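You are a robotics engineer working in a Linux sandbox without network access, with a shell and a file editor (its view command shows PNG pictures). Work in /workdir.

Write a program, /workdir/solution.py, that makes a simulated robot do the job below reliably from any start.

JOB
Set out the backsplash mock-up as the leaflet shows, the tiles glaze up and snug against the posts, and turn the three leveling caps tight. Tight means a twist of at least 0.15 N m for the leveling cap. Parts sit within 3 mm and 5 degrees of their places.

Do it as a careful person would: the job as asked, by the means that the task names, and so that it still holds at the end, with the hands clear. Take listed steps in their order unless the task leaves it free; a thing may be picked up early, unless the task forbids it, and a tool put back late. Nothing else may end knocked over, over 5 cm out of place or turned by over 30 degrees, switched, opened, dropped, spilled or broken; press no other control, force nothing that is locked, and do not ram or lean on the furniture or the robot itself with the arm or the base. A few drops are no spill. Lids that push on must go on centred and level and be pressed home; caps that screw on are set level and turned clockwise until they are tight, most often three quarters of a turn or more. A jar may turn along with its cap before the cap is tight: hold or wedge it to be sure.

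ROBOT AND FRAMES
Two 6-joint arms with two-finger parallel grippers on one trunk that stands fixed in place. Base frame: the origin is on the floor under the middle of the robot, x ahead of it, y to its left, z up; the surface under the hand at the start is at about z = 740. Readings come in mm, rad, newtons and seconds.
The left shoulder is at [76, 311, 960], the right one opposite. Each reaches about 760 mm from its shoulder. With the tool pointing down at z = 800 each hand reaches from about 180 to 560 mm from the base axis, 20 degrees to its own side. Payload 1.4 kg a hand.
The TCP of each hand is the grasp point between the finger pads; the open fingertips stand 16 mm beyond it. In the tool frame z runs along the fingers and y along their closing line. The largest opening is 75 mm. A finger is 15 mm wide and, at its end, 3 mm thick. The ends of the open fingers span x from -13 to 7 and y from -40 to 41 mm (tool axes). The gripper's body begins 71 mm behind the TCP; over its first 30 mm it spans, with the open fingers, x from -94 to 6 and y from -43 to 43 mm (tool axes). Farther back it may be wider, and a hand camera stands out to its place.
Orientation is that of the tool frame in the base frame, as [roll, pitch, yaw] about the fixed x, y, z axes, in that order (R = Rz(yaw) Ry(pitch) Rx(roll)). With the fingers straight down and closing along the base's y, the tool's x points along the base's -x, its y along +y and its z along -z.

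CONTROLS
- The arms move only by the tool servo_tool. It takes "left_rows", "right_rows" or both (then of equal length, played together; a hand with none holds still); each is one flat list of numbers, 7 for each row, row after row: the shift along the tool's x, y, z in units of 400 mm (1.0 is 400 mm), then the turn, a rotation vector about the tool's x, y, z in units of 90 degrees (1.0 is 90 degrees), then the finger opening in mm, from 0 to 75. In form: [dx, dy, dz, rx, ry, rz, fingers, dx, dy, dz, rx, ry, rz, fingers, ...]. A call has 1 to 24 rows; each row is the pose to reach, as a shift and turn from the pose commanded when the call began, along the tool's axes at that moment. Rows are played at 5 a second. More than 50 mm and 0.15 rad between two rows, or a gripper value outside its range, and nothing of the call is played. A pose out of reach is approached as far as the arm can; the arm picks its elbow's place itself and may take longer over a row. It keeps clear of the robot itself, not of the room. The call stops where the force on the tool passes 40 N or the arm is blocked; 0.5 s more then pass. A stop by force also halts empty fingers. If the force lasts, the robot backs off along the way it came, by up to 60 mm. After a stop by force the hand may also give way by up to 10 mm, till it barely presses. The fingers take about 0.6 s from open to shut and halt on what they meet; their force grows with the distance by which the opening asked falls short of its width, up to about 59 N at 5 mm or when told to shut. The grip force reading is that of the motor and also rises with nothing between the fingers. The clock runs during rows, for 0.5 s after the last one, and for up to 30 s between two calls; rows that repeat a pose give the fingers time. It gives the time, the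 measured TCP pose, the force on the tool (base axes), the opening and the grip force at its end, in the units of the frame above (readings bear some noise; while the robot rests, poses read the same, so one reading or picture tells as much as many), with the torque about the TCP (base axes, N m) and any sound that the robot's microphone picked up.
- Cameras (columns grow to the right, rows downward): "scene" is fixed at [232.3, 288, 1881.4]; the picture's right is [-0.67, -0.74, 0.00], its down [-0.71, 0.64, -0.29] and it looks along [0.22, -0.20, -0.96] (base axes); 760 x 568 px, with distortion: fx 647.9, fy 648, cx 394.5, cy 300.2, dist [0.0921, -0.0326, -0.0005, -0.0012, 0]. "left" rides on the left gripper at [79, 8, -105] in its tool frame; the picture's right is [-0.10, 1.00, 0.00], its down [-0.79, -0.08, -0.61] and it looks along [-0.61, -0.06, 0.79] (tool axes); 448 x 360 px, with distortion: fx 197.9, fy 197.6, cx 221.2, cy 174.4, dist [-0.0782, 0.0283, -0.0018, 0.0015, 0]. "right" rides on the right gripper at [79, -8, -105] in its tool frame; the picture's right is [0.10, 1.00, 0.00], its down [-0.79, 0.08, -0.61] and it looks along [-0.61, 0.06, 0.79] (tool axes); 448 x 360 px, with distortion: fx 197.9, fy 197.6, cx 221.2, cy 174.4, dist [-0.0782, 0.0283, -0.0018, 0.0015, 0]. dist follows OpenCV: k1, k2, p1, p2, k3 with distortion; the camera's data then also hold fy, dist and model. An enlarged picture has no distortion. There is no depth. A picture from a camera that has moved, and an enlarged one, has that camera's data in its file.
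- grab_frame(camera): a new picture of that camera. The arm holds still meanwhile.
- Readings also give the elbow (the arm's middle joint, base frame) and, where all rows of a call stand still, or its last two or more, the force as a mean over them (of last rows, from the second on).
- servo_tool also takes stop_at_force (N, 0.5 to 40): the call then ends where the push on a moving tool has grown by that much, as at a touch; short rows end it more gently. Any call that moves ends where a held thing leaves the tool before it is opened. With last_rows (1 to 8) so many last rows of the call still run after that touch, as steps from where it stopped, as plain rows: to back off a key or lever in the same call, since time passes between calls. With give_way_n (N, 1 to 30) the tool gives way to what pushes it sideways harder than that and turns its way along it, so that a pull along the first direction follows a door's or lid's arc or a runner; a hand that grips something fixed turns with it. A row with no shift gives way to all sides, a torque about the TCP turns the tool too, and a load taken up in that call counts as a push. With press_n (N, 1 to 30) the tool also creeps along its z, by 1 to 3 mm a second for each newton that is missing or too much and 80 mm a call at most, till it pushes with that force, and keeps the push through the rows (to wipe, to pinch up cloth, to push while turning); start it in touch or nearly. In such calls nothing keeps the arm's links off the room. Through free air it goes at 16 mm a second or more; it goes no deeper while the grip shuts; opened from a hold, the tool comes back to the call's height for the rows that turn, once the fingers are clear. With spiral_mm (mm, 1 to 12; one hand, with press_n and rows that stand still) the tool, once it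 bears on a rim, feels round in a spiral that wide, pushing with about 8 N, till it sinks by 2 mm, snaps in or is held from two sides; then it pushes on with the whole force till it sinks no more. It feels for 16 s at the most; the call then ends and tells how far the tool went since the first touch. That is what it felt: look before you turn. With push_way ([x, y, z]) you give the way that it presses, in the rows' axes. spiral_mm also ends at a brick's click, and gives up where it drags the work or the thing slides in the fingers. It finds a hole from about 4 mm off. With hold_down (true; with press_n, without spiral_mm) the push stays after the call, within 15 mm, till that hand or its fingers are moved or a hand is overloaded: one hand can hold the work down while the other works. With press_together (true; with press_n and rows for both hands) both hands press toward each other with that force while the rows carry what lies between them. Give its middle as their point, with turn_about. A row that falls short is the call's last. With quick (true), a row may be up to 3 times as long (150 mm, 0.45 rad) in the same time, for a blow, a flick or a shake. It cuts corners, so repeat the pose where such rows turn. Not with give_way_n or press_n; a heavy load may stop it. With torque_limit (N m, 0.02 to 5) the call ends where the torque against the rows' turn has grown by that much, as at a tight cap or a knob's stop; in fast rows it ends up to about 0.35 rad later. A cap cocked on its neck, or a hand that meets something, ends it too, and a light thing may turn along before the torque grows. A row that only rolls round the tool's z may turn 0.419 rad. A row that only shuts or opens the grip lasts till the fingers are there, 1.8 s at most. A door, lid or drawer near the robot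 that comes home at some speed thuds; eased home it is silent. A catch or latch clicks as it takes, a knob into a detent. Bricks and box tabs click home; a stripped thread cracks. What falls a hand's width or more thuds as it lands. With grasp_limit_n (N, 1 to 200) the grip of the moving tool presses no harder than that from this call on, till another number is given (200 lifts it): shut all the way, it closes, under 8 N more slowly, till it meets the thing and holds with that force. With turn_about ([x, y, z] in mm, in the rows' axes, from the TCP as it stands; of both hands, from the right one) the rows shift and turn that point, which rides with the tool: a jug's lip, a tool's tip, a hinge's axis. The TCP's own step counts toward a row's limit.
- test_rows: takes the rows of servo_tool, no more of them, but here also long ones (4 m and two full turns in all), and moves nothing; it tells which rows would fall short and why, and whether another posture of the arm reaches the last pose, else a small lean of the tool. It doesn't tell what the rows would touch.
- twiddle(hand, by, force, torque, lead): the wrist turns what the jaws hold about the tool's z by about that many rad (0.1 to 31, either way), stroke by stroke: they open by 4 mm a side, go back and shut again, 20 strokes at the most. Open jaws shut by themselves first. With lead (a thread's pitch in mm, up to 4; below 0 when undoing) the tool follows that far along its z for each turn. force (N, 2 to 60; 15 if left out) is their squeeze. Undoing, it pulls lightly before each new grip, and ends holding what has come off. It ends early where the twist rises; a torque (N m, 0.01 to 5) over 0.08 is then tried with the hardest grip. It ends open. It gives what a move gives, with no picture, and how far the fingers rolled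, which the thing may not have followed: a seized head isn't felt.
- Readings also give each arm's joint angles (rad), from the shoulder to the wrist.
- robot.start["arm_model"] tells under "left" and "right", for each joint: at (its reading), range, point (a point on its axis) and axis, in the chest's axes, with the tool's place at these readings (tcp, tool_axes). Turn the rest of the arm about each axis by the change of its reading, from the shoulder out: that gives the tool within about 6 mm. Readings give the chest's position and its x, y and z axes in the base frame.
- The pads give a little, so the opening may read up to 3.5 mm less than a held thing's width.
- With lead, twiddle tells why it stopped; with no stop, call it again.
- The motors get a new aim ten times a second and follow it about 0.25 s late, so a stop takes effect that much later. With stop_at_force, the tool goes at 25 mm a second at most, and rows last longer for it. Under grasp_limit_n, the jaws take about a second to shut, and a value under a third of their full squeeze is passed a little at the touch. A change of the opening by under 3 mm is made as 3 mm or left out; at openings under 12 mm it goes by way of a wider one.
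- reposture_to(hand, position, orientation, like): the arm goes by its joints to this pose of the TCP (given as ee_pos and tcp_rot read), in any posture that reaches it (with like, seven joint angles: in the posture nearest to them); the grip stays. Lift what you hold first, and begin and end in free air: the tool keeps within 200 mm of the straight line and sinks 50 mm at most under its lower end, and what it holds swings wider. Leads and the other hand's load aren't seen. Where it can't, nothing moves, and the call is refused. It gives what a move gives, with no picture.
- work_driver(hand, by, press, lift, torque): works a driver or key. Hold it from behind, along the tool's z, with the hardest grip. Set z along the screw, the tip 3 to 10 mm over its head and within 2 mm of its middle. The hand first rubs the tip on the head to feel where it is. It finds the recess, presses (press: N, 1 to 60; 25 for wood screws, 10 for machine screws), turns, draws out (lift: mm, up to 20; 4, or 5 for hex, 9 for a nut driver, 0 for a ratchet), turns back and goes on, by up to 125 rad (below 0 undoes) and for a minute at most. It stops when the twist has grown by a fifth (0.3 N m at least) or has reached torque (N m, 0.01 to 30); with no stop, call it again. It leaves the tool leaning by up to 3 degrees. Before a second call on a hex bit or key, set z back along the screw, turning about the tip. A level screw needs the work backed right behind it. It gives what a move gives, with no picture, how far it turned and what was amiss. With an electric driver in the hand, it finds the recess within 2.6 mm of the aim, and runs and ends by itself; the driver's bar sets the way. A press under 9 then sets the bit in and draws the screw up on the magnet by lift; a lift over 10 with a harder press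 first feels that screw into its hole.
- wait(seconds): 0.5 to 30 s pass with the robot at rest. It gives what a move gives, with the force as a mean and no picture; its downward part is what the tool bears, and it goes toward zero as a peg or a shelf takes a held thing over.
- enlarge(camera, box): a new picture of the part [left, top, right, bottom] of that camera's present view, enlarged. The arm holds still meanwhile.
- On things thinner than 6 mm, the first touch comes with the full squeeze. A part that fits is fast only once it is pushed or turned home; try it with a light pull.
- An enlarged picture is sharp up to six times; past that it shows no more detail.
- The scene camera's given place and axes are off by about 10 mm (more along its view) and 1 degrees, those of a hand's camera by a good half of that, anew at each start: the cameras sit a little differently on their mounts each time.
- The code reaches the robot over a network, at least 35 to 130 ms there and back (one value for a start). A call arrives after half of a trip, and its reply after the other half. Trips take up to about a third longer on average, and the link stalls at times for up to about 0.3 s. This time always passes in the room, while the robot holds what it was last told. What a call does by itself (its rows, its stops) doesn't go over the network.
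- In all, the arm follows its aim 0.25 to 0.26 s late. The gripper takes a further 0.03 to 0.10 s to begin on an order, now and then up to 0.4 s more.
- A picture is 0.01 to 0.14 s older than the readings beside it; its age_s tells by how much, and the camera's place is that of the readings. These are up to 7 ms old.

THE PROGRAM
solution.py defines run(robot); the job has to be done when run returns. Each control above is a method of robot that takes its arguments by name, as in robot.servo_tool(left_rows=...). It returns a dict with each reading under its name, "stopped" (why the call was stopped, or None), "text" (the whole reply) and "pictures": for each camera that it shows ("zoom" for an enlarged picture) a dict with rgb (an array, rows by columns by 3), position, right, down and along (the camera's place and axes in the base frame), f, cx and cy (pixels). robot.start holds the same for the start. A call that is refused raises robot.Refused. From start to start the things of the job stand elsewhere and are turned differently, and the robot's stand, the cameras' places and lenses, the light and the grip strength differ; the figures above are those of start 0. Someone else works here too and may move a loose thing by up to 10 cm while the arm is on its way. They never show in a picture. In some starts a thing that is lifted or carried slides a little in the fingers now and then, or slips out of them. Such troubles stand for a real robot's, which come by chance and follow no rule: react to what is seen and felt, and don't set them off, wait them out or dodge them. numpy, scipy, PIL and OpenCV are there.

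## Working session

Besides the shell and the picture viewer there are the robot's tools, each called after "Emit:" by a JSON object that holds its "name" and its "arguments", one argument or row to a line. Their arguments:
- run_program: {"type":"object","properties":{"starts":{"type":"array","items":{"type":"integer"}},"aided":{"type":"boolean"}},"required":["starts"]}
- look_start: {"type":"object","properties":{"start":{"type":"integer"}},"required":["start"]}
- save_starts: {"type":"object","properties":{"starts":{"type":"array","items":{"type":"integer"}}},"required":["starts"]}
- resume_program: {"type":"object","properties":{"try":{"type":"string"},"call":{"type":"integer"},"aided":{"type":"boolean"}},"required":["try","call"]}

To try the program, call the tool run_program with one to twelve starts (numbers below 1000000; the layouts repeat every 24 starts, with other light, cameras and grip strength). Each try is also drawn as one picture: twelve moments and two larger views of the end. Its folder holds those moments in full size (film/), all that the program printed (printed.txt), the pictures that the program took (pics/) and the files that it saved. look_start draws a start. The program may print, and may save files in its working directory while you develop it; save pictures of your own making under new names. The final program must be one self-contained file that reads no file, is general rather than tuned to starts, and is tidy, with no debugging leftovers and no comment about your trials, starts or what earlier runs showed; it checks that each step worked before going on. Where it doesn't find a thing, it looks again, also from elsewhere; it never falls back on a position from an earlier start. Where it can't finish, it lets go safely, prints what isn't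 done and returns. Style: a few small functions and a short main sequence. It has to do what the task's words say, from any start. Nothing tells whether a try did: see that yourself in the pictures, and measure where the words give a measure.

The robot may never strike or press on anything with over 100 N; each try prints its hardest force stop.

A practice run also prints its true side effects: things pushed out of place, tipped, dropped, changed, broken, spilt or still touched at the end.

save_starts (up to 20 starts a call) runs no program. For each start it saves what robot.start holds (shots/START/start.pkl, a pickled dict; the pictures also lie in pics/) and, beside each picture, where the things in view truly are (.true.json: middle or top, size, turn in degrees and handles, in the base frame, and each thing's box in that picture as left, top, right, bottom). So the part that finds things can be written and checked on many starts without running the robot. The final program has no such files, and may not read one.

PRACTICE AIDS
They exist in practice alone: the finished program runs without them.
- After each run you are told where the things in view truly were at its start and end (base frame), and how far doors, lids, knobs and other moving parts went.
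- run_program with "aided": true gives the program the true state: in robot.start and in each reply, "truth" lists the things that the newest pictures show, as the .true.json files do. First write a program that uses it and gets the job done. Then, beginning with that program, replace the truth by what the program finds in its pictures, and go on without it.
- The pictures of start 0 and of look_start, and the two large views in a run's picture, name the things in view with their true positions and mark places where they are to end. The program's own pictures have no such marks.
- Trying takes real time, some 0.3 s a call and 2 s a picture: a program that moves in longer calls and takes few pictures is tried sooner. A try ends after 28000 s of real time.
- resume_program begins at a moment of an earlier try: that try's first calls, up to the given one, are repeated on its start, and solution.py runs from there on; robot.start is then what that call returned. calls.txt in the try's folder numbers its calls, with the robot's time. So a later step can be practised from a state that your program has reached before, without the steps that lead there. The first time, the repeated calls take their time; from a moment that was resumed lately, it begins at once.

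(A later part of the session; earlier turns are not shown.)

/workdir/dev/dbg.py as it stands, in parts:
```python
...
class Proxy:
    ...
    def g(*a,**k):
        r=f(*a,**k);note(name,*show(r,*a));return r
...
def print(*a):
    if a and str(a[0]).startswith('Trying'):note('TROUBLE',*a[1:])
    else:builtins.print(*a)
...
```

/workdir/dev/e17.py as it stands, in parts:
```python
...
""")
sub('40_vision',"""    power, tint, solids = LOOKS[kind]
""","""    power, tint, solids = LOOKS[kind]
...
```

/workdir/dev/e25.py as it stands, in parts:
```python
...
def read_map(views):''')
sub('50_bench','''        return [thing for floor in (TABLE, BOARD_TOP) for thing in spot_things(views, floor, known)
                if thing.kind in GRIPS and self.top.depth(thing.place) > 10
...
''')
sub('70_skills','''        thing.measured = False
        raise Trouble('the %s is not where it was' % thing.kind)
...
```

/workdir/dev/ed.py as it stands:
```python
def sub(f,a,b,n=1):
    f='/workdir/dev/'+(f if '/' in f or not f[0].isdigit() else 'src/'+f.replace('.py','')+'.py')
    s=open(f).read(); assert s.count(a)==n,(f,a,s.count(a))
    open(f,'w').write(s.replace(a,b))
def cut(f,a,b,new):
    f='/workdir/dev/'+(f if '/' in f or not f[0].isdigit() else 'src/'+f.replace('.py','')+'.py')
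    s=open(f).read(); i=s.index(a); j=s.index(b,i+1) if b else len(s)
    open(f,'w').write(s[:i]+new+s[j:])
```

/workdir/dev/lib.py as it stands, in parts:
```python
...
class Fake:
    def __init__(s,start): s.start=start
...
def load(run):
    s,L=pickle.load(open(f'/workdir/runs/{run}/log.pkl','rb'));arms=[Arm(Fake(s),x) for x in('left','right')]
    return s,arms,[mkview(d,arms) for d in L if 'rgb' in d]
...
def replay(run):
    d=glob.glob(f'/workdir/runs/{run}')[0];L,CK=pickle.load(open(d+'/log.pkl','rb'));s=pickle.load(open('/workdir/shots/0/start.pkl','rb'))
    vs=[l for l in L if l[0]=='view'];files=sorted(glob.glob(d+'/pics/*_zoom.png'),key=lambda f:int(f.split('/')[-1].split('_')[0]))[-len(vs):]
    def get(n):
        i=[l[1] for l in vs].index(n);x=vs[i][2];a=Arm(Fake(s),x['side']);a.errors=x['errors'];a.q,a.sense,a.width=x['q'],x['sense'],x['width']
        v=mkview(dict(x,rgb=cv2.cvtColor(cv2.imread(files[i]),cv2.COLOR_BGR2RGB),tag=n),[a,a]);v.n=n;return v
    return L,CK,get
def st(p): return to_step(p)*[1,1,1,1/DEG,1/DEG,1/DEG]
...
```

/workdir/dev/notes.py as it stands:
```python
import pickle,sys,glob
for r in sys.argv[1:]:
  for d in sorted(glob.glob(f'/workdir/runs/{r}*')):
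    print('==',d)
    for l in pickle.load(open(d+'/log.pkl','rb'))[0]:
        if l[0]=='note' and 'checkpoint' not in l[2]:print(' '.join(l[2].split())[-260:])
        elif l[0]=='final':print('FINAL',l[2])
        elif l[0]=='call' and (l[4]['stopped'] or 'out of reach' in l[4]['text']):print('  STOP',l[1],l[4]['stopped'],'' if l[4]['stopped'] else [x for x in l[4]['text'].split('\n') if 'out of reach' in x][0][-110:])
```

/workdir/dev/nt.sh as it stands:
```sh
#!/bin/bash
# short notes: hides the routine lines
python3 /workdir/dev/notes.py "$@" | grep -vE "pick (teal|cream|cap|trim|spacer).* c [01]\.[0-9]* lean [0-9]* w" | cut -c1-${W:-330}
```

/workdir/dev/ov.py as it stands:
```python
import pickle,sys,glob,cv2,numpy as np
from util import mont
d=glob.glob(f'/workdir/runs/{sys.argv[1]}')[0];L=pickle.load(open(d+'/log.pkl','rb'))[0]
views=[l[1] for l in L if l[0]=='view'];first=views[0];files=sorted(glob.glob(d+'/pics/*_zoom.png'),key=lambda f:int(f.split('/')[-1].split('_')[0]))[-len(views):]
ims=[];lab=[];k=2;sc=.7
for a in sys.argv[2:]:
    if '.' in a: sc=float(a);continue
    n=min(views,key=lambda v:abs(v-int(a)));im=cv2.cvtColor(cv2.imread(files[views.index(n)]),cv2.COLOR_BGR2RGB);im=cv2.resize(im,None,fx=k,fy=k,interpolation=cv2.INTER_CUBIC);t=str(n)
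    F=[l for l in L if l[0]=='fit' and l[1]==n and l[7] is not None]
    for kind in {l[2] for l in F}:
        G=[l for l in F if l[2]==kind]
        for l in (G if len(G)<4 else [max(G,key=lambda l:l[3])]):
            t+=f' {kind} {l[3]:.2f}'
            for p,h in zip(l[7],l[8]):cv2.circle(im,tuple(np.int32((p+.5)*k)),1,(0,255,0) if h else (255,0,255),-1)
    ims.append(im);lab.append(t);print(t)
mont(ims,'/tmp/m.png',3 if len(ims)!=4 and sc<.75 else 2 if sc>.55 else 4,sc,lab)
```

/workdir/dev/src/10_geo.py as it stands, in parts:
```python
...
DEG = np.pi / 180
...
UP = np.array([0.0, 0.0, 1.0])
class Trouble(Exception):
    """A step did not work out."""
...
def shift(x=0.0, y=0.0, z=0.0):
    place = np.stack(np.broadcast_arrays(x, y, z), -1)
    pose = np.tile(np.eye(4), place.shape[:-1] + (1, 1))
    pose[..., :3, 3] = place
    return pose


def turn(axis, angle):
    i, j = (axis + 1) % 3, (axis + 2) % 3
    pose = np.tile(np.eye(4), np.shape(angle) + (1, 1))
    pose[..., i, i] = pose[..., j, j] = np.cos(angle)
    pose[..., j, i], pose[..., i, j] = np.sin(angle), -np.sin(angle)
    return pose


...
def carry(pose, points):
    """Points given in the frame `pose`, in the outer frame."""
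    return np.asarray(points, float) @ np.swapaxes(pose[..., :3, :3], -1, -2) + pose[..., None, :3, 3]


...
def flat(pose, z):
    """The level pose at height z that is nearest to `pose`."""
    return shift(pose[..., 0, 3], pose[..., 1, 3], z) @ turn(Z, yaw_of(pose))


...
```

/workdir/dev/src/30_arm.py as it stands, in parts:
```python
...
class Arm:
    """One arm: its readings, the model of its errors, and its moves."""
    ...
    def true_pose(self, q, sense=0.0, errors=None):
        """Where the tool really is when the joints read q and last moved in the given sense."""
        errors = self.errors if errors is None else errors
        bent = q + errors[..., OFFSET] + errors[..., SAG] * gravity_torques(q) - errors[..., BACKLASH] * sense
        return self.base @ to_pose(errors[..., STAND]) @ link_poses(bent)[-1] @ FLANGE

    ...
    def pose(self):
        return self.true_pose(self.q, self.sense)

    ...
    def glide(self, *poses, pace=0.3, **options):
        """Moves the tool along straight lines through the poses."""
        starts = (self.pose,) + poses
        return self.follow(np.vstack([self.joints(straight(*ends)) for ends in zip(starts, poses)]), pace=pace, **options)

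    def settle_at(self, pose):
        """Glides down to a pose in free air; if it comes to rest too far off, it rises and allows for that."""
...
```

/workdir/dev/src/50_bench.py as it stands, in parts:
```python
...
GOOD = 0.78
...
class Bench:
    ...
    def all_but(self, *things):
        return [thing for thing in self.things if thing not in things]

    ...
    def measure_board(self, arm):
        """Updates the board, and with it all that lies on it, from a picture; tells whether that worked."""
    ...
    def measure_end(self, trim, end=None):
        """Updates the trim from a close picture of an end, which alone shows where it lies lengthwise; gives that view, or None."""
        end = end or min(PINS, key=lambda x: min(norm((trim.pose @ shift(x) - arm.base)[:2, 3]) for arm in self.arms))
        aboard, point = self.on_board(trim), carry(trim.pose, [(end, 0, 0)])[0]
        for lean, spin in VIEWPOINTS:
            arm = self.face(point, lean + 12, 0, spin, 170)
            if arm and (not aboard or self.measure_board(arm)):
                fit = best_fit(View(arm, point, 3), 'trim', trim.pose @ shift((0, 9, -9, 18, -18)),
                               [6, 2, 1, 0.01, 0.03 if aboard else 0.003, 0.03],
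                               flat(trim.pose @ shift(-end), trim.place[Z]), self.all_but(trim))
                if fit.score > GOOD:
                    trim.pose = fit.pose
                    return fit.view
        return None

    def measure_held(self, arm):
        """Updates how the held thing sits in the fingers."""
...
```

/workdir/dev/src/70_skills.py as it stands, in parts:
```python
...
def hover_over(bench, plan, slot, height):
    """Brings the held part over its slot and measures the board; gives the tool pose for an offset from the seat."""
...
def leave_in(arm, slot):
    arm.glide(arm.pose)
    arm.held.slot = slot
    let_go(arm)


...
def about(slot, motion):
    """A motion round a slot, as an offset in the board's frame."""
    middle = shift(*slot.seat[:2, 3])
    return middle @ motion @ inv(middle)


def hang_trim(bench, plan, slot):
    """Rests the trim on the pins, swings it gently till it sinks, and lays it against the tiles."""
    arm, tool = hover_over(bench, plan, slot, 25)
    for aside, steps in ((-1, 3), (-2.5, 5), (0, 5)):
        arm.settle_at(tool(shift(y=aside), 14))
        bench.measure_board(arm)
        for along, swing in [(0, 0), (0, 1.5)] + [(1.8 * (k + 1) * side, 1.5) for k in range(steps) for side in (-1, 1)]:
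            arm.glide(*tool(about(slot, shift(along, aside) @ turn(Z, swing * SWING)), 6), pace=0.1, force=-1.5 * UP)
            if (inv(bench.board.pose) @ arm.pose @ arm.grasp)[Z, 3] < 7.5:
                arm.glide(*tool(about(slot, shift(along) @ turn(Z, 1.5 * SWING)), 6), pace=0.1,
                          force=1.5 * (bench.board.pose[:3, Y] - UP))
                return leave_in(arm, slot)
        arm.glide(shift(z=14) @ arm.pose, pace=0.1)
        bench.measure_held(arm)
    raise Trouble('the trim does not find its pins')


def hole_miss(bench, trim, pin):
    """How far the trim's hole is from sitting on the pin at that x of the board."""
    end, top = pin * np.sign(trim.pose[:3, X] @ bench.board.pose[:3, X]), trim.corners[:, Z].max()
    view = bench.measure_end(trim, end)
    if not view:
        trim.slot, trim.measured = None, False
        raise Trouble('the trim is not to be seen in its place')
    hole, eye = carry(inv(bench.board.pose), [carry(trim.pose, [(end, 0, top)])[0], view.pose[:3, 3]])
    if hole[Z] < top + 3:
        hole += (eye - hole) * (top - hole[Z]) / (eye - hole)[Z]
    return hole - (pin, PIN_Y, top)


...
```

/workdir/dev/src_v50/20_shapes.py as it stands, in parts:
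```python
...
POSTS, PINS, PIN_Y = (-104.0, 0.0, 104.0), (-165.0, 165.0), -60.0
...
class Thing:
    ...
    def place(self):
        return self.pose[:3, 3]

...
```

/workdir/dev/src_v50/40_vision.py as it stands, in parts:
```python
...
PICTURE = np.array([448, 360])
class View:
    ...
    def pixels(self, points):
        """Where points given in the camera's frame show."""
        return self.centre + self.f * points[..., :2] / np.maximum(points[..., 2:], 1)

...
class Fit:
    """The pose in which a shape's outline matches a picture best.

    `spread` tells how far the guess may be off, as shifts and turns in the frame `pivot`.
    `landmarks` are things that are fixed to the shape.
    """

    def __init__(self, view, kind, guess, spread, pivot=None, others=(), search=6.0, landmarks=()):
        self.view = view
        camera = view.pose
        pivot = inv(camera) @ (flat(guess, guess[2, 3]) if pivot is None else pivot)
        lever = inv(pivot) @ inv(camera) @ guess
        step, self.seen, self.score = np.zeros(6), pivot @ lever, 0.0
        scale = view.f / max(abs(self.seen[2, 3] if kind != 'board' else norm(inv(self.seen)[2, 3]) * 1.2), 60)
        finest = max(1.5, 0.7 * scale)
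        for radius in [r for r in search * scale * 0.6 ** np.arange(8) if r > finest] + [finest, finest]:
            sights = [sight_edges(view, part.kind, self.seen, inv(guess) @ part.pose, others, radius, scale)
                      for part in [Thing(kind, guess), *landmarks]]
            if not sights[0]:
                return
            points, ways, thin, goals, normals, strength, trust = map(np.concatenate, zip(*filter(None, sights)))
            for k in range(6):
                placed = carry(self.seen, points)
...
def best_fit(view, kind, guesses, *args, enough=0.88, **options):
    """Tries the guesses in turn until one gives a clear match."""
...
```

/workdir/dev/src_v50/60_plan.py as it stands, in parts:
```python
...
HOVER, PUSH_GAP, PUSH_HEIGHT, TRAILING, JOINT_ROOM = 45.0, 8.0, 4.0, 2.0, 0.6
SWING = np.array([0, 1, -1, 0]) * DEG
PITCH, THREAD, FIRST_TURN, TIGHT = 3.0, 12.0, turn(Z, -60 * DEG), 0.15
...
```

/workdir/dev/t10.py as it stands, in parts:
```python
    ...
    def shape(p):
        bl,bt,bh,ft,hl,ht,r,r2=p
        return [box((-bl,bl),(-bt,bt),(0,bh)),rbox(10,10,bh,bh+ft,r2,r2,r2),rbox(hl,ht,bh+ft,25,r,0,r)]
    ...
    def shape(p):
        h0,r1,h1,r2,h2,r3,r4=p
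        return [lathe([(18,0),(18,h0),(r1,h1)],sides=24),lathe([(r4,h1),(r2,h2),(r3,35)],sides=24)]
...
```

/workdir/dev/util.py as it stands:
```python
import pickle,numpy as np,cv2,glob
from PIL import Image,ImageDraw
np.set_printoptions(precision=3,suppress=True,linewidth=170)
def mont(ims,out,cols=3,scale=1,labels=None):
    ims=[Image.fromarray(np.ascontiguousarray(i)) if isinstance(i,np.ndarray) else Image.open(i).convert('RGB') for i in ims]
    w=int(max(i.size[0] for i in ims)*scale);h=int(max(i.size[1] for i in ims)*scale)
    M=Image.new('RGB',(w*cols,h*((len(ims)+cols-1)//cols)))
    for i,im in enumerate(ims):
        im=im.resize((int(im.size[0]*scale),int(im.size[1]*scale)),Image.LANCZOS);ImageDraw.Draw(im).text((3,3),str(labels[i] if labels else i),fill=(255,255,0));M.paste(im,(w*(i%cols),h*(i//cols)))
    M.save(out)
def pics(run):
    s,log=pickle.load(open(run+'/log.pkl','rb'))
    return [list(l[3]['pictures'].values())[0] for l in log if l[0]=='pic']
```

```bash
cd /workdir/dev; ./nt.sh 052_start85 | cut -c1-150 | head -120
```

```text
== /workdir/runs/052_start85
[621 t0] TROUBLE test
[629 t1175] end True [ 9.4 1.3 0.5 0. 0.1 -0.5] true-me [ 40.7 118.9 -17.4 -6.5 180. ]
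[629 t1175] examine trim True [396.6 50.4] vs exp [17.1 25.9 5. ]
[636 t1192] TROUBLE the trim is not where it was
[645 t1213] end True [18.4 -2.2 -1.3 0. -0.6 0.1] true-me [ 57.1 -7.3 -0.5 -0.6 180. ]
[645 t1213] examine trim True [523.4 51. ] vs exp [ 19.8 -123.4 -6.2]
[651 t1224] TROUBLE review
[651 t1224] fill False
[659 t1238] inspect teal tile [-52. 27.] [-1.8 1.2 -0.3 1.2] true-me [ 0.3 -0.8 0.3 -0.2 0. ]
[668 t1257] drag teal tile r to [500.7 44.3] got [492.5 41.7]
[674 t1270] inspect teal tile [-52. 27.] [-0.2 0. 0.2 0.3] true-me [-0.3 -0.5 -0.2 -0.3 0. ]
[680 t1283] inspect teal tile [52. 27.] [-0.8 0.5 -0.2 -0.6] true-me [ 0.4 -0.5 0.2 0.6 0. ]
[693 t1319] TROUBLE the half tile is not to be seen in its place
[695 t1321] examine half tile True [511.7 128.8] vs exp [ 5.6 1.7 13.4]
[706 t1343] drag half tile l to [523.6 127.4] got [536.9 123.7]
[708 t1347] examine half tile True [537. 124.9] vs exp [ -4.1 -12.9 -0.7]
[714 t1358] pick half tile l c 3.02 lean 20 w 47.30 exp 48 [ 0.4 0. -2.7 -0. 0.1 0. ]
[727 t1376] inspect half tile [-130. 27.] [-2.5 0.9 0.2 0.6] true-me [-0.3 -0.6 -0.2 0.4 0. ]
[736 t1394] drag half tile l to [512.7 120.9] got [511.5 121.7]
[739 t1399] inspect half tile [-130. 27.] [-0.6 -0.4 0.2 -0. ] true-me [-0.1 -1.2 -0.2 0. 0. ]
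[743 t1410] inspect half tile [130. 27.] [ 0.1 -0.3 0.1 -0.3] true-me [-0.2 0.3 -0.1 0.3 0. ]
[746 t1413] inspect cream tile [ 0. -27.] [ 0.7 -0.1 -0.2 -0.6] true-me [-0.3 -0.1 0.2 0.6 0. ]
[751 t1426] inspect teal tile [-104. -27.] [ 0.1 -2.7 -0.2 3.5] true-me [ 0.3 -1. 0.2 0.5 0. ]
[761 t1443] push [0 1] [('l', 27)]
[764 t1447] inspect teal tile [-104. -27.] [-0.2 -0.1 -0.1 1.1] true-me [ 0.6 -1.6 0.1 -0.1 0. ]
[772 t1461] push [0 1] [('l', 27)]
[775 t1465] inspect teal tile [-104. -27.] [-0.3 0.1 -0.1 0.9] true-me [ 0.6 -0.8 0.1 0.1 0. ]
[779 t1476] inspect teal tile [104. -27.] [ 0.6 0.1 -0. 0.4] true-me [-0.1 0.1 0. 0.6 0. ]
[782 t1480] inspect cream tile [ 0. -27.] [ 0.9 -0.2 -0.1 -0.5] true-me [-0.5 -0.1 0.1 0.5 0. ]
[787 t1494] inspect teal tile [-104. -27.] [-0.4 0.1 -0.1 0.9] true-me [ 0.7 -0.7 0.1 0.1 0. ]
[791 t1505] inspect teal tile [104. -27.] [ 0.6 -0.3 -0.1 0.3] true-me [-0.1 0.6 0.1 0.7 0. ]
[794 t1508] inspect spacer [ 52. -30.] [ 0.3 -0.9 0. 0.2] true-me [ 0.4 -0.4 0.3 0.8 0. ]
[797 t1510] inspect cream tile [ 0. -27.] [ 0.7 -0. -0.2 -0.7] true-me [-0.3 -0.2 0.2 0.7 0. ]
[802 t1524] inspect teal tile [-104. -27.] [-0.3 0.1 -0.1 0.8] true-me [ 0.6 -0.7 0.1 0.2 0. ]
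[806 t1535] inspect teal tile [104. -27.] [ 0.6 0.1 -0. 0.4] true-me [-0.1 0.1 0. 0.6 0. ]
[810 t1547] inspect spacer [-52. -30.] [0.1 0.9 0.1 2.3] true-me [ 0.4 -1.6 0.2 -0.3 0. ]
[813 t1550] inspect cream tile [ 0. -27.] [ 0.4 -0.1 -0. -0.4] true-me [-0. -0.1 0. 0.4 0. ]
[816 t1553] inspect teal tile [-104. -27.] [-0.4 -0. -0.1 0.9] true-me [ 0.7 -0.6 0.1 0.1 0. ]
[820 t1564] inspect teal tile [104. -27.] [ 0.4 -0. -0.1 0.4] true-me [0.2 0.3 0.1 0.6 0. ]
[823 t1567] inspect spacer [ 52. -30.] [ 0.3 -1. 0. 0. ] true-me [ 0.4 -0.3 0.3 1. 0. ]
[833 t1592] end False [-0. 0. 0. 0. 0. 0.] true-me [ 57.9 -2.9 0.5 0.7 180. ]
[842 t1613] end False [-0. 0. 0. 0. 0. -0.] true-me [ 57.2 -4. 0.5 0.5 180. ]
[851 t1634] end False [0. 0. 0. 0. 0. 0.] true-me [ 58.5 -4.6 0.5 0.8 180. ]
[860 t1653] end False [-0. 0. 0. 0. 0. 0.] true-me [ 56.3 -3.2 0.5 0.6 180. ]
[861 t1653] examine trim False [330.5 116.8] vs exp [-3.3 -1.7 0. ]
[883 t1694] look_again [('trim', array([320., 62.]))]
[888 t1709] end True [ 1.3 -2.3 -0.8 0.5 0.1 -0.1] true-me [ 1.8 -2.2 1.1 0.8 180. ]
[947 t1872] TROUBLE the trim does not find its pins
[956 t1889] end True [ 1.8 -2.1 -0.6 0.3 0.1 -0.1] true-me [ 4.8 -3.5 1.7 0.6 180. ]
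[1017 t2055] TROUBLE the trim does not find its pins
[1026 t2072] end True [ 1.2 -1.5 -0.7 0.3 0.1 -0.3] true-me [ 3.5 -2.2 1.8 0.6 180. ]
[1090 t2242] TROUBLE the trim does not find its pins
[1099 t2259] end True [ 2.8 -2.2 -0.5 0.3 0.1 -0.1] true-me [ 4.7 -1.9 1.5 0.5 180. ]
[1164 t2434] TROUBLE the trim does not find its pins
[1173 t2451] end True [ 2.7 -2.6 -0.8 0.4 0.1 -0.2] true-me None
[1236 t2620] TROUBLE the trim does not find its pins
[1245 t2636] end True [ 1.6 -2.1 -0.4 0.3 0.1 -0. ] true-me [ 4.8 -2.7 1.7 0.4 180. ]
[1310 t2809] TROUBLE the trim does not find its pins
[1319 t2826] end True [ 1.7 -1.8 -0.8 0.4 0.1 -0.2] true-me [ 5.2 -2.3 2.1 0.8 180. ]
[1386 t3000] TROUBLE the trim does not find its pins
[1395 t3017] end True [ 2.4 -1.9 -0.6 0.3 0.1 -0.1] true-me None
[1430 t3090] TROUBLE the left hand does not come to rest where it should
[1441 t3109] end True [ 0.7 -1.4 -0.6 0.2 0.1 -0.4] true-me [ 3.4 -2.4 1.7 0.6 180. ]
[1474 t3183] hole_miss -165.00 [-0. 0.3 0. ] tilt 178.00
[1478 t3193] hole_miss 165.00 [-1.2 -3. 5.7] tilt 178.00
[1487 t3209] push [0 1] [('r', 25)]
[1492 t3220] hole_miss -165.00 [0.1 0.7 0. ] tilt 180.00
[1496 t3230] hole_miss 165.00 [0.4 0.4 0. ] tilt 180.00
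[1510 t3264] held [0.82] [ 0.9 -0.6 -1.6 -0. -0.9 0. ]
[1520 t3275] lower_into 6.35 [ 0.1 0.2 27.6] [-0.1 -0.1 0.1]
[1526 t3291] plan_turning 1.42 right 13 lean 25
  STOP 1598 stopped in row 19 (right hand): the torque grew by the amount asked; the commanded pose is now the measured one 
  STOP 1603 stopped in row 7 (right hand): the torque grew by the amount asked; the commanded pose is now the measured one 
[1612 t3516] tighten 11.3/11 9.7/10 8.5/10 7.2/9 6.4/8 5.6/7 5.0/6 4.1/5 3.3/4 1.4/3 1.0/2 0.0/1 0.0/0 0.0/0 T true 0.00 -176.00 0
[1628 t3555] held [0.71] [-1.7 0.2 -0.5 0.2 0.5 0. ]
[1639 t3569] lower_into 7.99 [-104.6 -1.9 26. ] [-0.5 -0.3 1.5]
[1645 t3585] plan_turning 0.95 left 16 lean 10
  STOP 1716 stopped in row 16 (left hand): the torque grew by the amount asked; the commanded pose is now the measured one 
  STOP 1721 stopped in row 3 (left hand): the torque grew by the amount asked; the commanded pose is now the measured one 
[1730 t3798] tighten 11.7/12 10.2/10 8.2/9 6.9/8 5.6/7 4.6/5 2.8/4 2.1/3 0.6/2 0.0/0 0.0/0 0.0/0 T true 0.00 76.00 0
[1742 t3824] held [0.86] [-0.8 -1.6 -1.9 -1. 0.4 -0. ]
[1750 t3832] lower_into 7.09 [106.4 -3.7 26.9] [-1.5 -1. -0.2]
[1756 t3848] plan_turning 0.85 right 16 lean 5
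  STOP 1826 stopped in row 13 (right hand): the torque grew by the amount asked; the commanded pose is now the measured one 
[1842 t4078] tighten 12.0/11 11.0/10 10.4/9 7.7/8 6.7/7 5.3/5 4.2/4 3.3/3 2.8/2 1.3/0 0.5/0 0.1/0 T true 0.00 30.00 0
FINAL te 0.6,-0.5,z0,0 | te 0.6,1.0,z0,0 | ha 0.2,-0.5,z0,0 | ha -0.1,1.0,z0,0 | cr 1.4,-0.2,z0,1 | te -0.7,-0.7,z0,0 | te 2.5,0.3,z0,1 | sp 1.5,-0.7,
```

```bash
cd /workdir/dev; python3 ov.py 052_start85 629 645 888 956 1492 1496 0.6; cp /tmp/m.png /tmp/m1.png; python3 ov.py 051_start85 625 0.6; python3 - <<'E'
import json,glob
for f in glob.glob('/workdir/shots/0/pics/*scene*.true.json'):
    d=json.load(open(f)); T=d if isinstance(d,list) else d.get('things',d)
    print([t for t in T if 'trim' in t['name']])
E
cp /tmp/m.png /tmp/m2.png
```

```text
629 trim 0.88 trim 0.91
645 trim 0.96
888 trim 0.99
956 trim 0.99
1492 trim 0.98
1496 trim 0.98
625 trim 0.97
[{'name': 'edge trim', 'centre': [307.0, -77.0, 745.0], 'size': [348.0, 14.0, 11.0], 'yaw': -102.0, 'tilt': 0, 'foot_top_z': [740.0, 751.0], 'box': [435, 290, 605, 390]}]
```

View /tmp/m1.png

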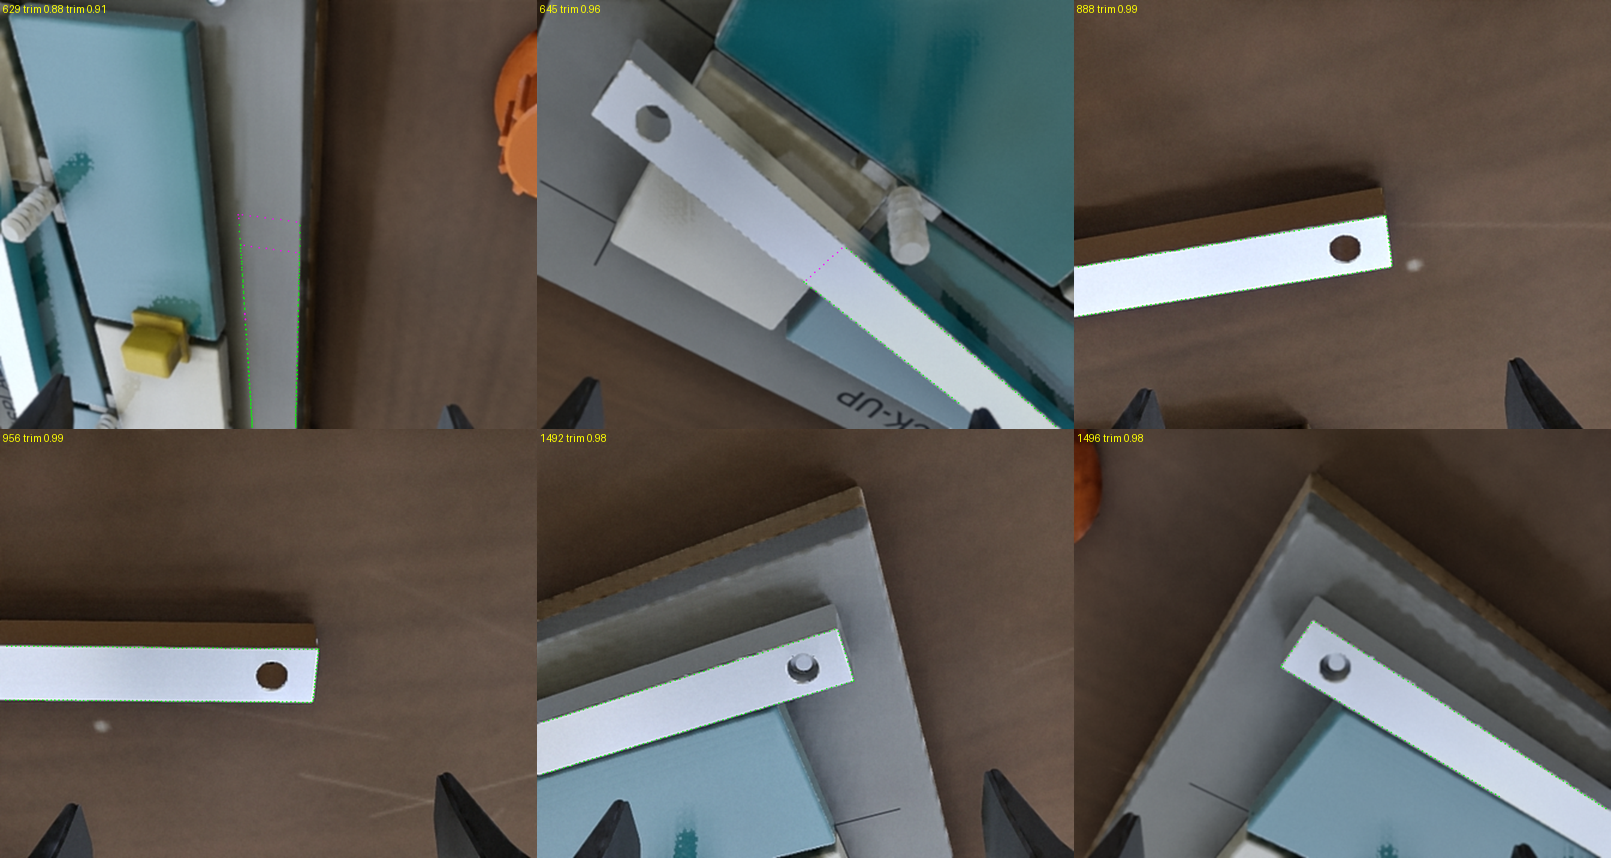

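View /tmp/m2.png

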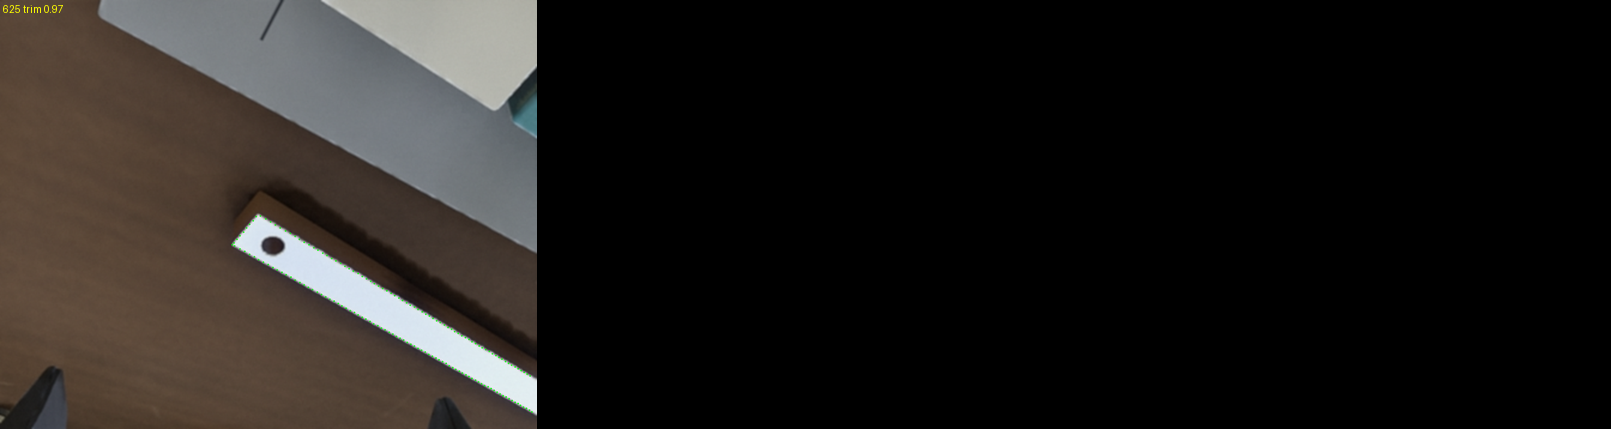

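```bash
cd /workdir/dev; cat > t61.py <<'E'
from lib import *
run,a,b=sys.argv[1],int(sys.argv[2]),int(sys.argv[3])
L,CK,get=replay(run)
vs=[l for l in L if l[0]=='view'];err={l[2]['side']:l[2]['errors'] for l in vs}
s=pickle.load(open('/workdir/shots/0/start.pkl','rb'));A={k:Arm(Fake(s),k) for k in err}
for k in A:A[k].errors=err[k]
B=None
for l in L:
    if l[0]=='fit' and l[2]=='board' and l[3]>.7 and l[1]<=b:B=l[6]
    if not a<=l[1]<=b:continue
    if l[0]=='view':print(l[1],'view',l[2]['side'],round(l[2]['f']))
    if l[0]=='fit':print(l[1],' fit',l[2],round(l[3],2),st(inv(B)@l[6]) if l[2]!='board' else st(l[6]))
    if l[0]=='aim':print(l[1],' tcp',l[2][0],st(inv(B)@A[l[2]].true_pose(l[4],l[5]))[:3],'aim',st(inv(B)@A[l[2]].true_pose(l[3],l[5]))[:3])
    if l[0]=='note':print(l[2][:150])
    if l[0]=='truth':
        T=l[2];Bt=[x for x in T if 'board' in x['name']];C=[x for x in T if 'trim' in x['name']]
        if Bt and C:
            Bt=shift(*Bt[0]['centre'][:2],764)@turn(Z,Bt[0]['yaw']*DEG);x=C[0];print(l[1],'   TRUE',st(inv(Bt)@shift(*x['centre'])@turn(Z,x['yaw']*DEG))[[0,1,2,5]],x['tilt'],x['foot_top_z'])
E
python3 t61.py 052_start85 884 930
```

```text
884  tcp r [ 499.07 -241.33  261.34] aim [ 498.38 -241.22  261.46]
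885  tcp l [ -48.62 -158.43  105.45] aim [ -46.61 -158.43  105.44]
886    TRUE [ -47.76 -158.72  -19.     -3.  ] 180 [740.0, 751.0]
886 view left 199
886  fit trim 0.99 [ -48.43 -158.91  -24.41   -0.4    -0.08  176.33]
887  tcp l [-206.12 -137.69   33.16] aim [-208.39 -138.07   33.79]
888    TRUE [ -47.76 -158.72  -19.     -3.  ] 180 [740.0, 751.0]
888 view left 568
888  fit trim 0.99 [ -49.52 -156.51  -25.11   -0.49    0.63  176.22]
[888 t1709] end True [ 1.3 -2.3 -0.8  0.5  0.1 -0.1] true-me [  1.8  -2.2   1.1   0.8 180. ]
889  tcp l [ -52.3  -155.96   40.32] aim [ -50.49 -156.08   41.61]
890    TRUE [ -47.76 -158.72  -19.     -3.  ] 180 [740.0, 751.0]
890 view left 187
890  fit trim 0.98 [ -49.61 -157.98  -23.87   -1.04    0.68  176.25]
891  tcp l [ -52.79 -157.27   12.56] aim [ -50.44 -157.68   13.39]
892  tcp l [ -52.03 -158.01   -4.42] aim [ -50.37 -157.65   -2.61]
893  tcp l [ -52.44 -158.43   -4.29] aim [ -50.39 -157.74   -2.64]
894  tcp l [ -52.98 -159.24   17.95] aim [ -52.88 -158.19   21.11]
[894 t1722] pick trim l c 0.00 lean 5  w 13.30  [-1.9  0.  -1.4  0.  -0.3  0. ]
895  tcp l [ -3.25 -63.51  41.44] aim [ -2.92 -59.91  45.62]
896    TRUE [  1.25 -62.02  27.     1.  ] 179 [783.0, 798.0]
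896 view left 187
896  fit trim 0.94 [ -0.47 -62.8   22.24   1.08   1.46 179.85]
897    TRUE [  1.25 -62.02  27.     1.  ] 179 [784.0, 798.0]
897 view left 187
897  fit board 0.96 [472.08  -5.78 763.76  -0.17   0.37 -96.67]
898  tcp l [ -2.44 -60.63  34.95] aim [ -2.79 -61.69  34.03]
899    TRUE [  3.14 -59.92  21.     1.  ] 180 [779.0, 791.0]
899 view left 187
899  fit board 0.96 [472.37  -5.71 763.32  -0.41   0.42 -96.62]
900  tcp l [ -3.6  -62.88  29.02] aim [ -3.18 -62.88  21.33]
901  tcp l [ -3.35 -62.74  28.84] aim [ -2.66 -63.09  21.4 ]
902  tcp l [ -4.23 -62.1   28.34] aim [ -4.44 -63.2   21.18]
903  tcp l [ -3.47 -60.8   28.58] aim [ -1.94 -62.74  21.36]
904  tcp l [ -3.86 -61.46  28.39] aim [ -6.28 -63.17  21.21]
905  tcp l [ -2.28 -60.9   28.74] aim [ -0.09 -62.56  21.33]
906  tcp l [ -4.11 -60.63  28.21] aim [ -8.07 -63.18  21.22]
907  tcp l [ -1.76 -61.1   28.67] aim [  1.72 -62.56  21.32]
908  tcp l [ -2.26 -61.16  37.49] aim [ -0.83 -61.99  43.07]
909    TRUE [  4.19 -60.86  23.    -0.  ] 179 [780.0, 794.0]
909 view left 187
909  fit trim 0.94 [  0.3  -60.56  18.62   1.     1.14 179.97]
910  tcp l [ -4.16 -64.37  28.91] aim [ -2.37 -63.64  33.39]
911  tcp l [ -2.63 -63.58  48.06] aim [ -1.48 -63.04  52.12]
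912  tcp l [ -4.38 -65.07  31.12] aim [ -1.65 -62.76  36.13]
913    TRUE [  1.4  -65.02  16.    -0.  ] 179 [774.0, 787.0]
913 view left 187
913  fit board 0.91 [472.86  -4.99 763.71  -0.44   0.4  -96.43]
914  tcp l [ -2.17 -62.61  28.29] aim [ -3.11 -64.43  21.03]
915  tcp l [ -2.23 -62.24  28.26] aim [ -2.69 -64.69  20.78]
916  tcp l [ -2.84 -62.02  27.88] aim [ -4.48 -64.68  20.8 ]
917  tcp l [ -2.28 -62.72  28.09] aim [ -1.87 -64.11  20.96]
918  tcp l [ -3.66 -61.98  27.88] aim [ -6.22 -64.73  20.82]
919  tcp l [ -1.83 -61.92  28.24] aim [ -0.06 -64.12  20.93]
920  tcp l [ -4.02 -61.16  27.82] aim [ -8.02 -64.72  20.83]
921  tcp l [ -0.22 -61.89  28.23] aim [  1.73 -64.11  20.93]
922  tcp l [ -6.47 -61.26  26.74] aim [ -9.81 -64.73  20.85]
923  tcp l [ -4.34 -62.41  26.79] aim [  3.53 -64.11  20.91]
924  tcp l [ -7.09 -61.07  26.67] aim [-11.56 -64.76  20.86]
925  tcp l [ -4.23 -62.56  26.72] aim [  5.32 -64.11  20.89]
926  tcp l [ -5.08 -63.25  35.12] aim [ -3.35 -63.46  41.17]
927    TRUE [  0.25 -62.07  21.     1.  ] 177 [772.0, 799.0]
927 view left 187
927  fit trim 0.92 [  -3.05  -62.56   16.77   -3.89   -1.08 -179.69]
928  tcp l [ -4.42 -62.28  28.56] aim [ -3.02 -60.8   32.8 ]
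929  tcp l [ -2.83 -60.46  46.37] aim [ -1.13 -60.51  51.36]
930  tcp l [ -4.05 -62.33  29.35] aim [ -1.63 -60.02  35.36]
```

```bash
cd /workdir/dev; cat > t62.py <<'E'
from lib import *
s=pickle.load(open('/workdir/shots/0/start.pkl','rb'))
for run in sys.argv[1:]:
  for d in sorted(glob.glob(f'/workdir/runs/{run}_start*')):
    L,CK=pickle.load(open(d+'/log.pkl','rb'));vs=[l for l in L if l[0]=='view'];A={}
    for l in vs:A[l[2]['side']]=l[2]['errors']
    for k in list(A):e=A[k];A[k]=Arm(Fake(s),k);A[k].errors=e
    on=False;B=None;out=[]
    for l in L:
        if l[0]=='fit' and l[2]=='board' and l[3]>.7:B=l[6]
        if l[0]=='note' and '] pick trim' in l[2]:on=True;tr=[];lean=l[2].split('lean')[1].split()[0];G=None;cur=None
        if on and l[0]=='aim':
            cur=A[l[2]].true_pose(l[4],l[5])
            if G is not None:tr.append((inv(B)@cur@G)[:3,3])
        if on and l[0]=='fit' and l[2]=='trim' and l[3]>GOOD:G=inv(cur)@l[6]
        if on and l[0]=='note' and ('hole_miss' in l[2] or 'TROUBLE' in l[2]):
            on=False;tr=np.array(tr).reshape(-1,3);low=tr[(tr[:,2]<11.5)&(abs(tr[:,1]+60)<9)]
            if len(low)>3:out.append('lean %s n %d x0 %.1f xend %.1f z %s %s'%(lean,len(low)-3,low[0,0],low[-3,0],low[:6,2].round(1),'FAIL' if 'TROUBLE' in l[2] else l[2].split('hole_miss')[1][8:28]))
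    print(d[14:],' || '.join(out))
E
python3 t62.py 046 047 050 051 052 | cut -c1-260
```

```text
046_start48 lean 5 n 2 x0 0.3 xend -2.1 z [11.   7.3  6.9  7.2  7.2]  [0.4 0.4 0. ] tilt 
046_start49 lean 5 n 3 x0 3.2 xend -0.6 z [10.5 11.4  7.6  8.   8.   7.9]  [-2.2  3.8  4.8] ti || lean 13 n 3 x0 1.2 xend -0.1 z [8.4 8.3 7.5 6.8 7.  7.1]  [-0.9  0.7  0. ] ti
046_start50 lean 12 n 1 x0 -0.4 xend 0.2 z [4.3 4.1 4.3 4.2]  [0.  0.6 0. ] tilt 
046_start51 lean 5 n 2 x0 -1.9 xend -1.0 z [11.3  3.8  3.4  3.7  3.7]  [0.4 1.1 0. ] tilt 
046_start52 lean 23 n 3 x0 3.2 xend 1.0 z [10.4  9.3  6.9  5.1  5.   4.7]  [-0.2 -0.   0. ] ti
046_start53 lean 46 n 3 x0 -2.1 xend -2.0 z [10.5 10.4  5.3  5.1  5.6  5.3]  [ 1.1 -3.   6. ] ti
046_start54 lean 19 n 3 x0 -1.4 xend -1.9 z [10.6  9.2  5.   5.   5.1  5. ]  [ 0.5 -1.4  6.2] ti
046_start55 lean 41 n 3 x0 1.8 xend 0.7 z [9.8 8.3 6.6 6.4 6.6 6.7]  [0.3 0.9 0. ] tilt 
046_start56 lean 37 n 2 x0 -1.4 xend -1.9 z [10.8  6.1  4.3  4.2  4.6]  [-0.4  0.3  0. ] ti
046_start57 lean 28 n 1 x0 -1.9 xend -2.1 z [5.9 5.8 5.7 6. ]  [ 0.4 -3.8  6.7] ti
046_start58 lean 46 n 7 x0 -2.6 xend -3.7 z [10.2 10.9  8.7  8.5  8.2  8.6]  [-0.9  0.9  0. ] ti
046_start59 lean 41 n 4 x0 4.6 xend 2.3 z [ 8.9 11.2  7.9  3.8  4.   3.8]  [-0.6  0.6  0. ] ti
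047_start60 lean 46 n 3 x0 -3.2 xend -1.7 z [8.4 8.2 6.3 6.  6.1 6.3]  [0.  0.9 0. ] tilt 
047_start61 lean 45 n 3 x0 3.6 xend 2.0 z [8.5 9.4 7.7 3.9 4.1 4.2]  [0.2 1.  0. ] tilt 
047_start62 lean 5 n 3 x0 -0.0 xend 0.9 z [10.4  8.2  4.1  4.   4.   5. ]  [-0.9  0.9  0. ] ti
047_start63 lean 46 n 4 x0 1.5 xend 0.4 z [ 9.1 11.4  8.1  3.8  4.4  4.1]  [-1.1 -4.9  7.1] ti
047_start64 lean 37 n 3 x0 5.1 xend 3.1 z [7.8 9.7 4.7 5.  5.2 5.3]  [0.2 0.2 0. ] tilt 
047_start65 lean 28 n 7 x0 1.1 xend -1.3 z [10.6 11.4 10.  10.2 10.1 10. ]  [-0.3  0.4  0. ] ti
047_start67 lean 50 n 4 x0 1.8 xend 0.6 z [10.3 11.1  8.3  6.2  6.3  6.3]  [-0.4  0.8  0. ] ti
047_start68 lean 28 n 4 x0 -2.8 xend -2.6 z [ 9.4 10.3  8.1  3.6  3.6  3.6]  [ 0.1 -4.2  6.4] ti
047_start69 lean 23 n 3 x0 -0.4 xend -1.0 z [ 9.8 10.6  6.7  6.1  5.9  8.5]  [-0.7  0.6  0. ] ti
047_start70 
047_start75 lean 5 n 1 x0 -0.3 xend -0.2 z [5.  5.1 5.1 5.2]  [0.1 0.9 0. ] tilt 
047_start90 lean 46 n 4 x0 -1.3 xend -1.2 z [ 6.9  9.8 11.2  3.5  1.6  1.8]  [ -3. -11.   0.] ti
050_start71 lean 46 n 10 x0 -2.9 xend -4.6 z [ 9.2  9.8 11.2  8.6  8.4  8.4]  [-0.6  0.9  0. ] ti
050_start72 lean 5 n 32 x0 -1.7 xend -0.0 z [10.7 10.5 10.5 10.7 10.4 10.2] FAIL || lean 5 n 3 x0 -1.4 xend 0.5 z [ 9.8 11.2  4.4  4.3  4.7  4.7]  [-0.2  0.8  0. ] ti
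050_start73 lean 5 n 1 x0 0.5 xend 1.5 z [4.8 4.9 4.7 4.6]  [-0.9  1.1  0. ] ti
050_start74 lean 12 n 2 x0 0.7 xend 1.5 z [11.5  6.6  6.8  7.   7. ]  [-0.9  0.5  0. ] ti
050_start76 lean 23 n 3 x0 2.3 xend 1.4 z [ 9.9 11.1  5.8  6.1  6.   6.2]  [-0.8  0.4  0. ] ti
050_start77 lean 46 n 9 x0 -1.8 xend -4.8 z [ 9.5 10.1  9.2  9.2  8.3  8.8]  [ 1.  -4.3  5.9] ti
050_start78 lean 16 n 2 x0 -1.4 xend -3.2 z [8.9 7.7 7.7 7.4 7.4]  [-3.4  1.7  6. ] ti || lean 5 n 2 x0 -2.2 xend -1.0 z [11.3  7.3  5.9  6.   6. ]  [-0.2  1.   0. ] ti
050_start79 lean 45 n 4 x0 3.4 xend -1.8 z [9.6 8.2 7.9 6.2 5.8 6. ]  [-0.1  0.3  0. ] ti
050_start80 lean 37 n 2 x0 -2.7 xend -2.4 z [10.   7.   6.8  7.2  7.7]  [0.3 0.1 0. ] tilt 
050_start81 lean 28 n 4 x0 1.1 xend 2.0 z [ 9.1  9.8 10.6  6.9  7.6  7.7]  [0.1 0.1 0. ] tilt 
050_start82 lean 46 n 4 x0 -2.3 xend 1.2 z [10.2 11.4  8.1  7.2  7.1  7.5]  [-0.8 -0.   0. ] ti
050_start83 lean 28 n 23 x0 -1.7 xend -2.4 z [9.8 8.9 9.  9.1 9.6 9.2]  [ 1.  -4.7  7.5] ti
051_start103 lean 40 n 4 x0 1.5 xend 1.1 z [10.4  9.7  8.   5.6  5.7  5.9]  [-0.   0.2  0. ] ti
051_start84 lean 46 n 3 x0 -2.8 xend -2.9 z [9.1 8.6 4.3 4.1 4.5 5.9]  [-0.3  0.3  0. ] ti
051_start85 
051_start86 lean 5 n 2 x0 1.5 xend 1.2 z [9.9 6.2 6.6 6.5 6.9]  [-0.7  0.7  0. ] ti
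051_start87 lean 19 n 2 x0 0.2 xend -0.1 z [9.9 4.7 4.1 4.5 4.9]  [-0.6  0.   0. ] ti
051_start88 lean 37 n 10 x0 2.4 xend 5.4 z [10.  11.4  7.8  7.8  8.4  8. ]  [0.3 0.6 0. ] tilt 
051_start89 lean 28 n 3 x0 -2.6 xend -3.6 z [ 9.8 10.3  4.8  4.6  5.   5.2]  [ 1.4 -2.9  6.8] ti
051_start91 lean 45 n 9 x0 3.1 xend -2.1 z [ 9.9 11.   8.5  8.5  8.4  8.6]  [0.1 0.9 0. ] tilt 
051_start92 lean 28 n 4 x0 -1.6 xend 0.7 z [10.5  9.4  8.2  6.3  6.4  6.5]  [-0.5 -0.   0. ] ti
051_start93 lean 23 n 3 x0 -2.7 xend -2.6 z [10.9 11.4  4.7  4.3  4.8  5.1]  [-0.   0.6  0. ] ti
051_start94 lean 46 n 3 x0 2.7 xend 2.1 z [ 9.9 10.7  7.4  4.   4.1  4.3]  [0.9 1.4 0. ] tilt 
051_start99 lean 5 n 1 x0 -0.8 xend -1.3 z [4.8 4.2 4.6 4.7]  [0.2 0.9 0. ] tilt 
052_start85 lean 5 n 32 x0 -0.7 xend 3.0 z [9.9 9.7 9.2 9.4 9.3 9.6] FAIL || lean 5 n 33 x0 -0.7 xend 1.0 z [9.3 9.1 8.9 9.3 9.  9.7] FAIL || lean 5 n 34 x0 -2.4 xend -1.5 z [10.9  9.9  9.2  8.9  8.4  9.2] FAIL || lean 5 n 19 x0 -0.0 xend -1.3 z [11.4 11.2 11.
```

```bash
cd /workdir/dev; cat > e26.py <<'E'
from ed import *
sub('40_vision','''    def __init__(self, view, kind, guess, spread, pivot=None, others=(), search=6.0, landmarks=()):''','''    def __init__(self, view, kind, guess, spread, pivot=None, others=(), search=6.0, landmarks=(), middle=(0, 0, 0)):''')
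sub('40_vision','''    `landmarks` are things that are fixed to the shape.
''','''    `landmarks` are things that are fixed to the shape, and `middle` is the point of it that is looked at.
''')
sub('40_vision','''        scale = view.f / max(abs(self.seen[2, 3] if kind != 'board' else norm(inv(self.seen)[2, 3]) * 1.2), 60)
''','''        scale = view.f / max(abs(1.2 * inv(self.seen)[Z, 3] if kind == 'board' else carry(self.seen, [middle])[0, Z]), 60)
''')
sub('50_bench','''flat(trim.pose @ shift(-end), trim.place[Z]), self.all_but(trim))''','''flat(trim.pose @ shift(-end), trim.place[Z]), self.all_but(trim), middle=(end, 0, 0))''')
cut('70_skills','def hang_trim','def hole_miss','''def hang_trim(bench, plan, slot):
    """Rests the trim on the pins, swings it gently till it sinks, and lays it against the tiles."""
    arm, tool = hover_over(bench, plan, slot, 25)
    for middle, aside in ((0, -1), (3.5, -1), (-3.5, -1), (0, -2.5), (6, -2), (-6, -2), (0, 0)):
        arm.settle_at(tool(shift(middle, aside), 14))
        bench.measure_board(arm)
        heights = []
        for along in middle + 1.8 * np.array([0, 0, -1, 1, -2, 2, -3, 3]):
            swing = turn(Z, SWING * bool(heights))
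            arm.glide(*tool(about(slot, shift(along, aside) @ swing), 6), pace=0.1, force=-1.5 * UP)
            heights.append((inv(bench.board.pose) @ arm.pose @ arm.grasp)[Z, 3])
            if heights[-1] < max(7.5, np.median(heights) - 1.4):
                arm.glide(*tool(about(slot, shift(along) @ turn(Z, SWING)), 6), pace=0.1, force=1.5 * (bench.board.pose[:3, Y] - UP))
                return leave_in(arm, slot)
        arm.glide(shift(z=14) @ arm.pose, pace=0.1)
        bench.measure_held(arm)
    raise Trouble('the trim does not find its pins')


''')
sub('60_plan','SWING = np.array([0, 1, -1, 0]) * DEG','SWING = np.array([0, 1.5, -1.5, 0]) * DEG')
E
python3 e26.py; cat > t63.py <<'E'
from lib import *
# replay end fits with the new scale
for d in sorted(glob.glob('/workdir/runs/05[012]_start*')):
    r=d.split('/')[-1];L,CK,get=replay(r);V={l[1]:l[2] for l in L if l[0]=='view'};seen=set();out=[]
    for l in L:
        if l[0]=='fit' and l[2]=='trim' and V[l[1]]['f']>500 and l[1] not in seen:
            seen.add(l[1]);v=get(l[1]);g=l[5];old=max((m for m in L if m[0]=='fit' and m[1]==l[1]),key=lambda m:m[3])
            end=min(PINS,key=lambda x:norm(v.pixels(carry(inv(v.pose)@g,[(x,0,0)]))[0]-PICTURE/2));ab=g[2,3]>755
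            f=best_fit(v,'trim',g@shift((0,9,-9,18,-18)),[6,2,1,.01,.03 if ab else .003,.03],flat(g@shift(-end),g[2,3]),middle=(end,0,0))
            dd=norm(carry(f.pose,[(end,0,11)])-carry(old[6],[(end,0,11)]))
            if abs(f.score-old[3])>.06 or dd>.7:out.append('%d: %.2f>%.2f d%.1f'%(l[1],old[3],f.score,dd))
    print(r,len(seen),*out,sep=' | ')
E
python3 t63.py
```

```text
050_start71 | 3
050_start72 | 4 | 578: 0.99>0.98 d0.8
050_start73 | 3
050_start74 | 3 | 665: 0.99>0.97 d0.9
050_start76 | 4
050_start77 | 5
050_start78 | 14
050_start79 | 5
050_start80 | 3
050_start81 | 9 | 694: 0.86>0.80 d0.3
050_start82 | 3
050_start83 | 8
051_start103 | 3
051_start84 | 3
051_start85 | 4 | 644: 0.04>0.49 d15.9 | 646: 0.48>0.35 d5.0
051_start86 | 3
051_start87 | 12 | 641: 0.99>0.98 d0.8
051_start88 | 4
051_start89 | 7
051_start91 | 3
051_start92 | 5
051_start93 | 5
051_start94 | 4
051_start99 | 7 | 733: 0.99>0.98 d0.8
052_start85 | 28 | 627: 0.60>0.52 d11.3 | 629: 0.91>0.62 d0.8 | 645: 0.96>0.69 d0.1 | 833: 0.48>0.32 d0.0 | 842: 0.48>0.32 d0.0 | 851: 0.46>0.31 d0.0 | 860: 0.50>0.33 d0.0
```

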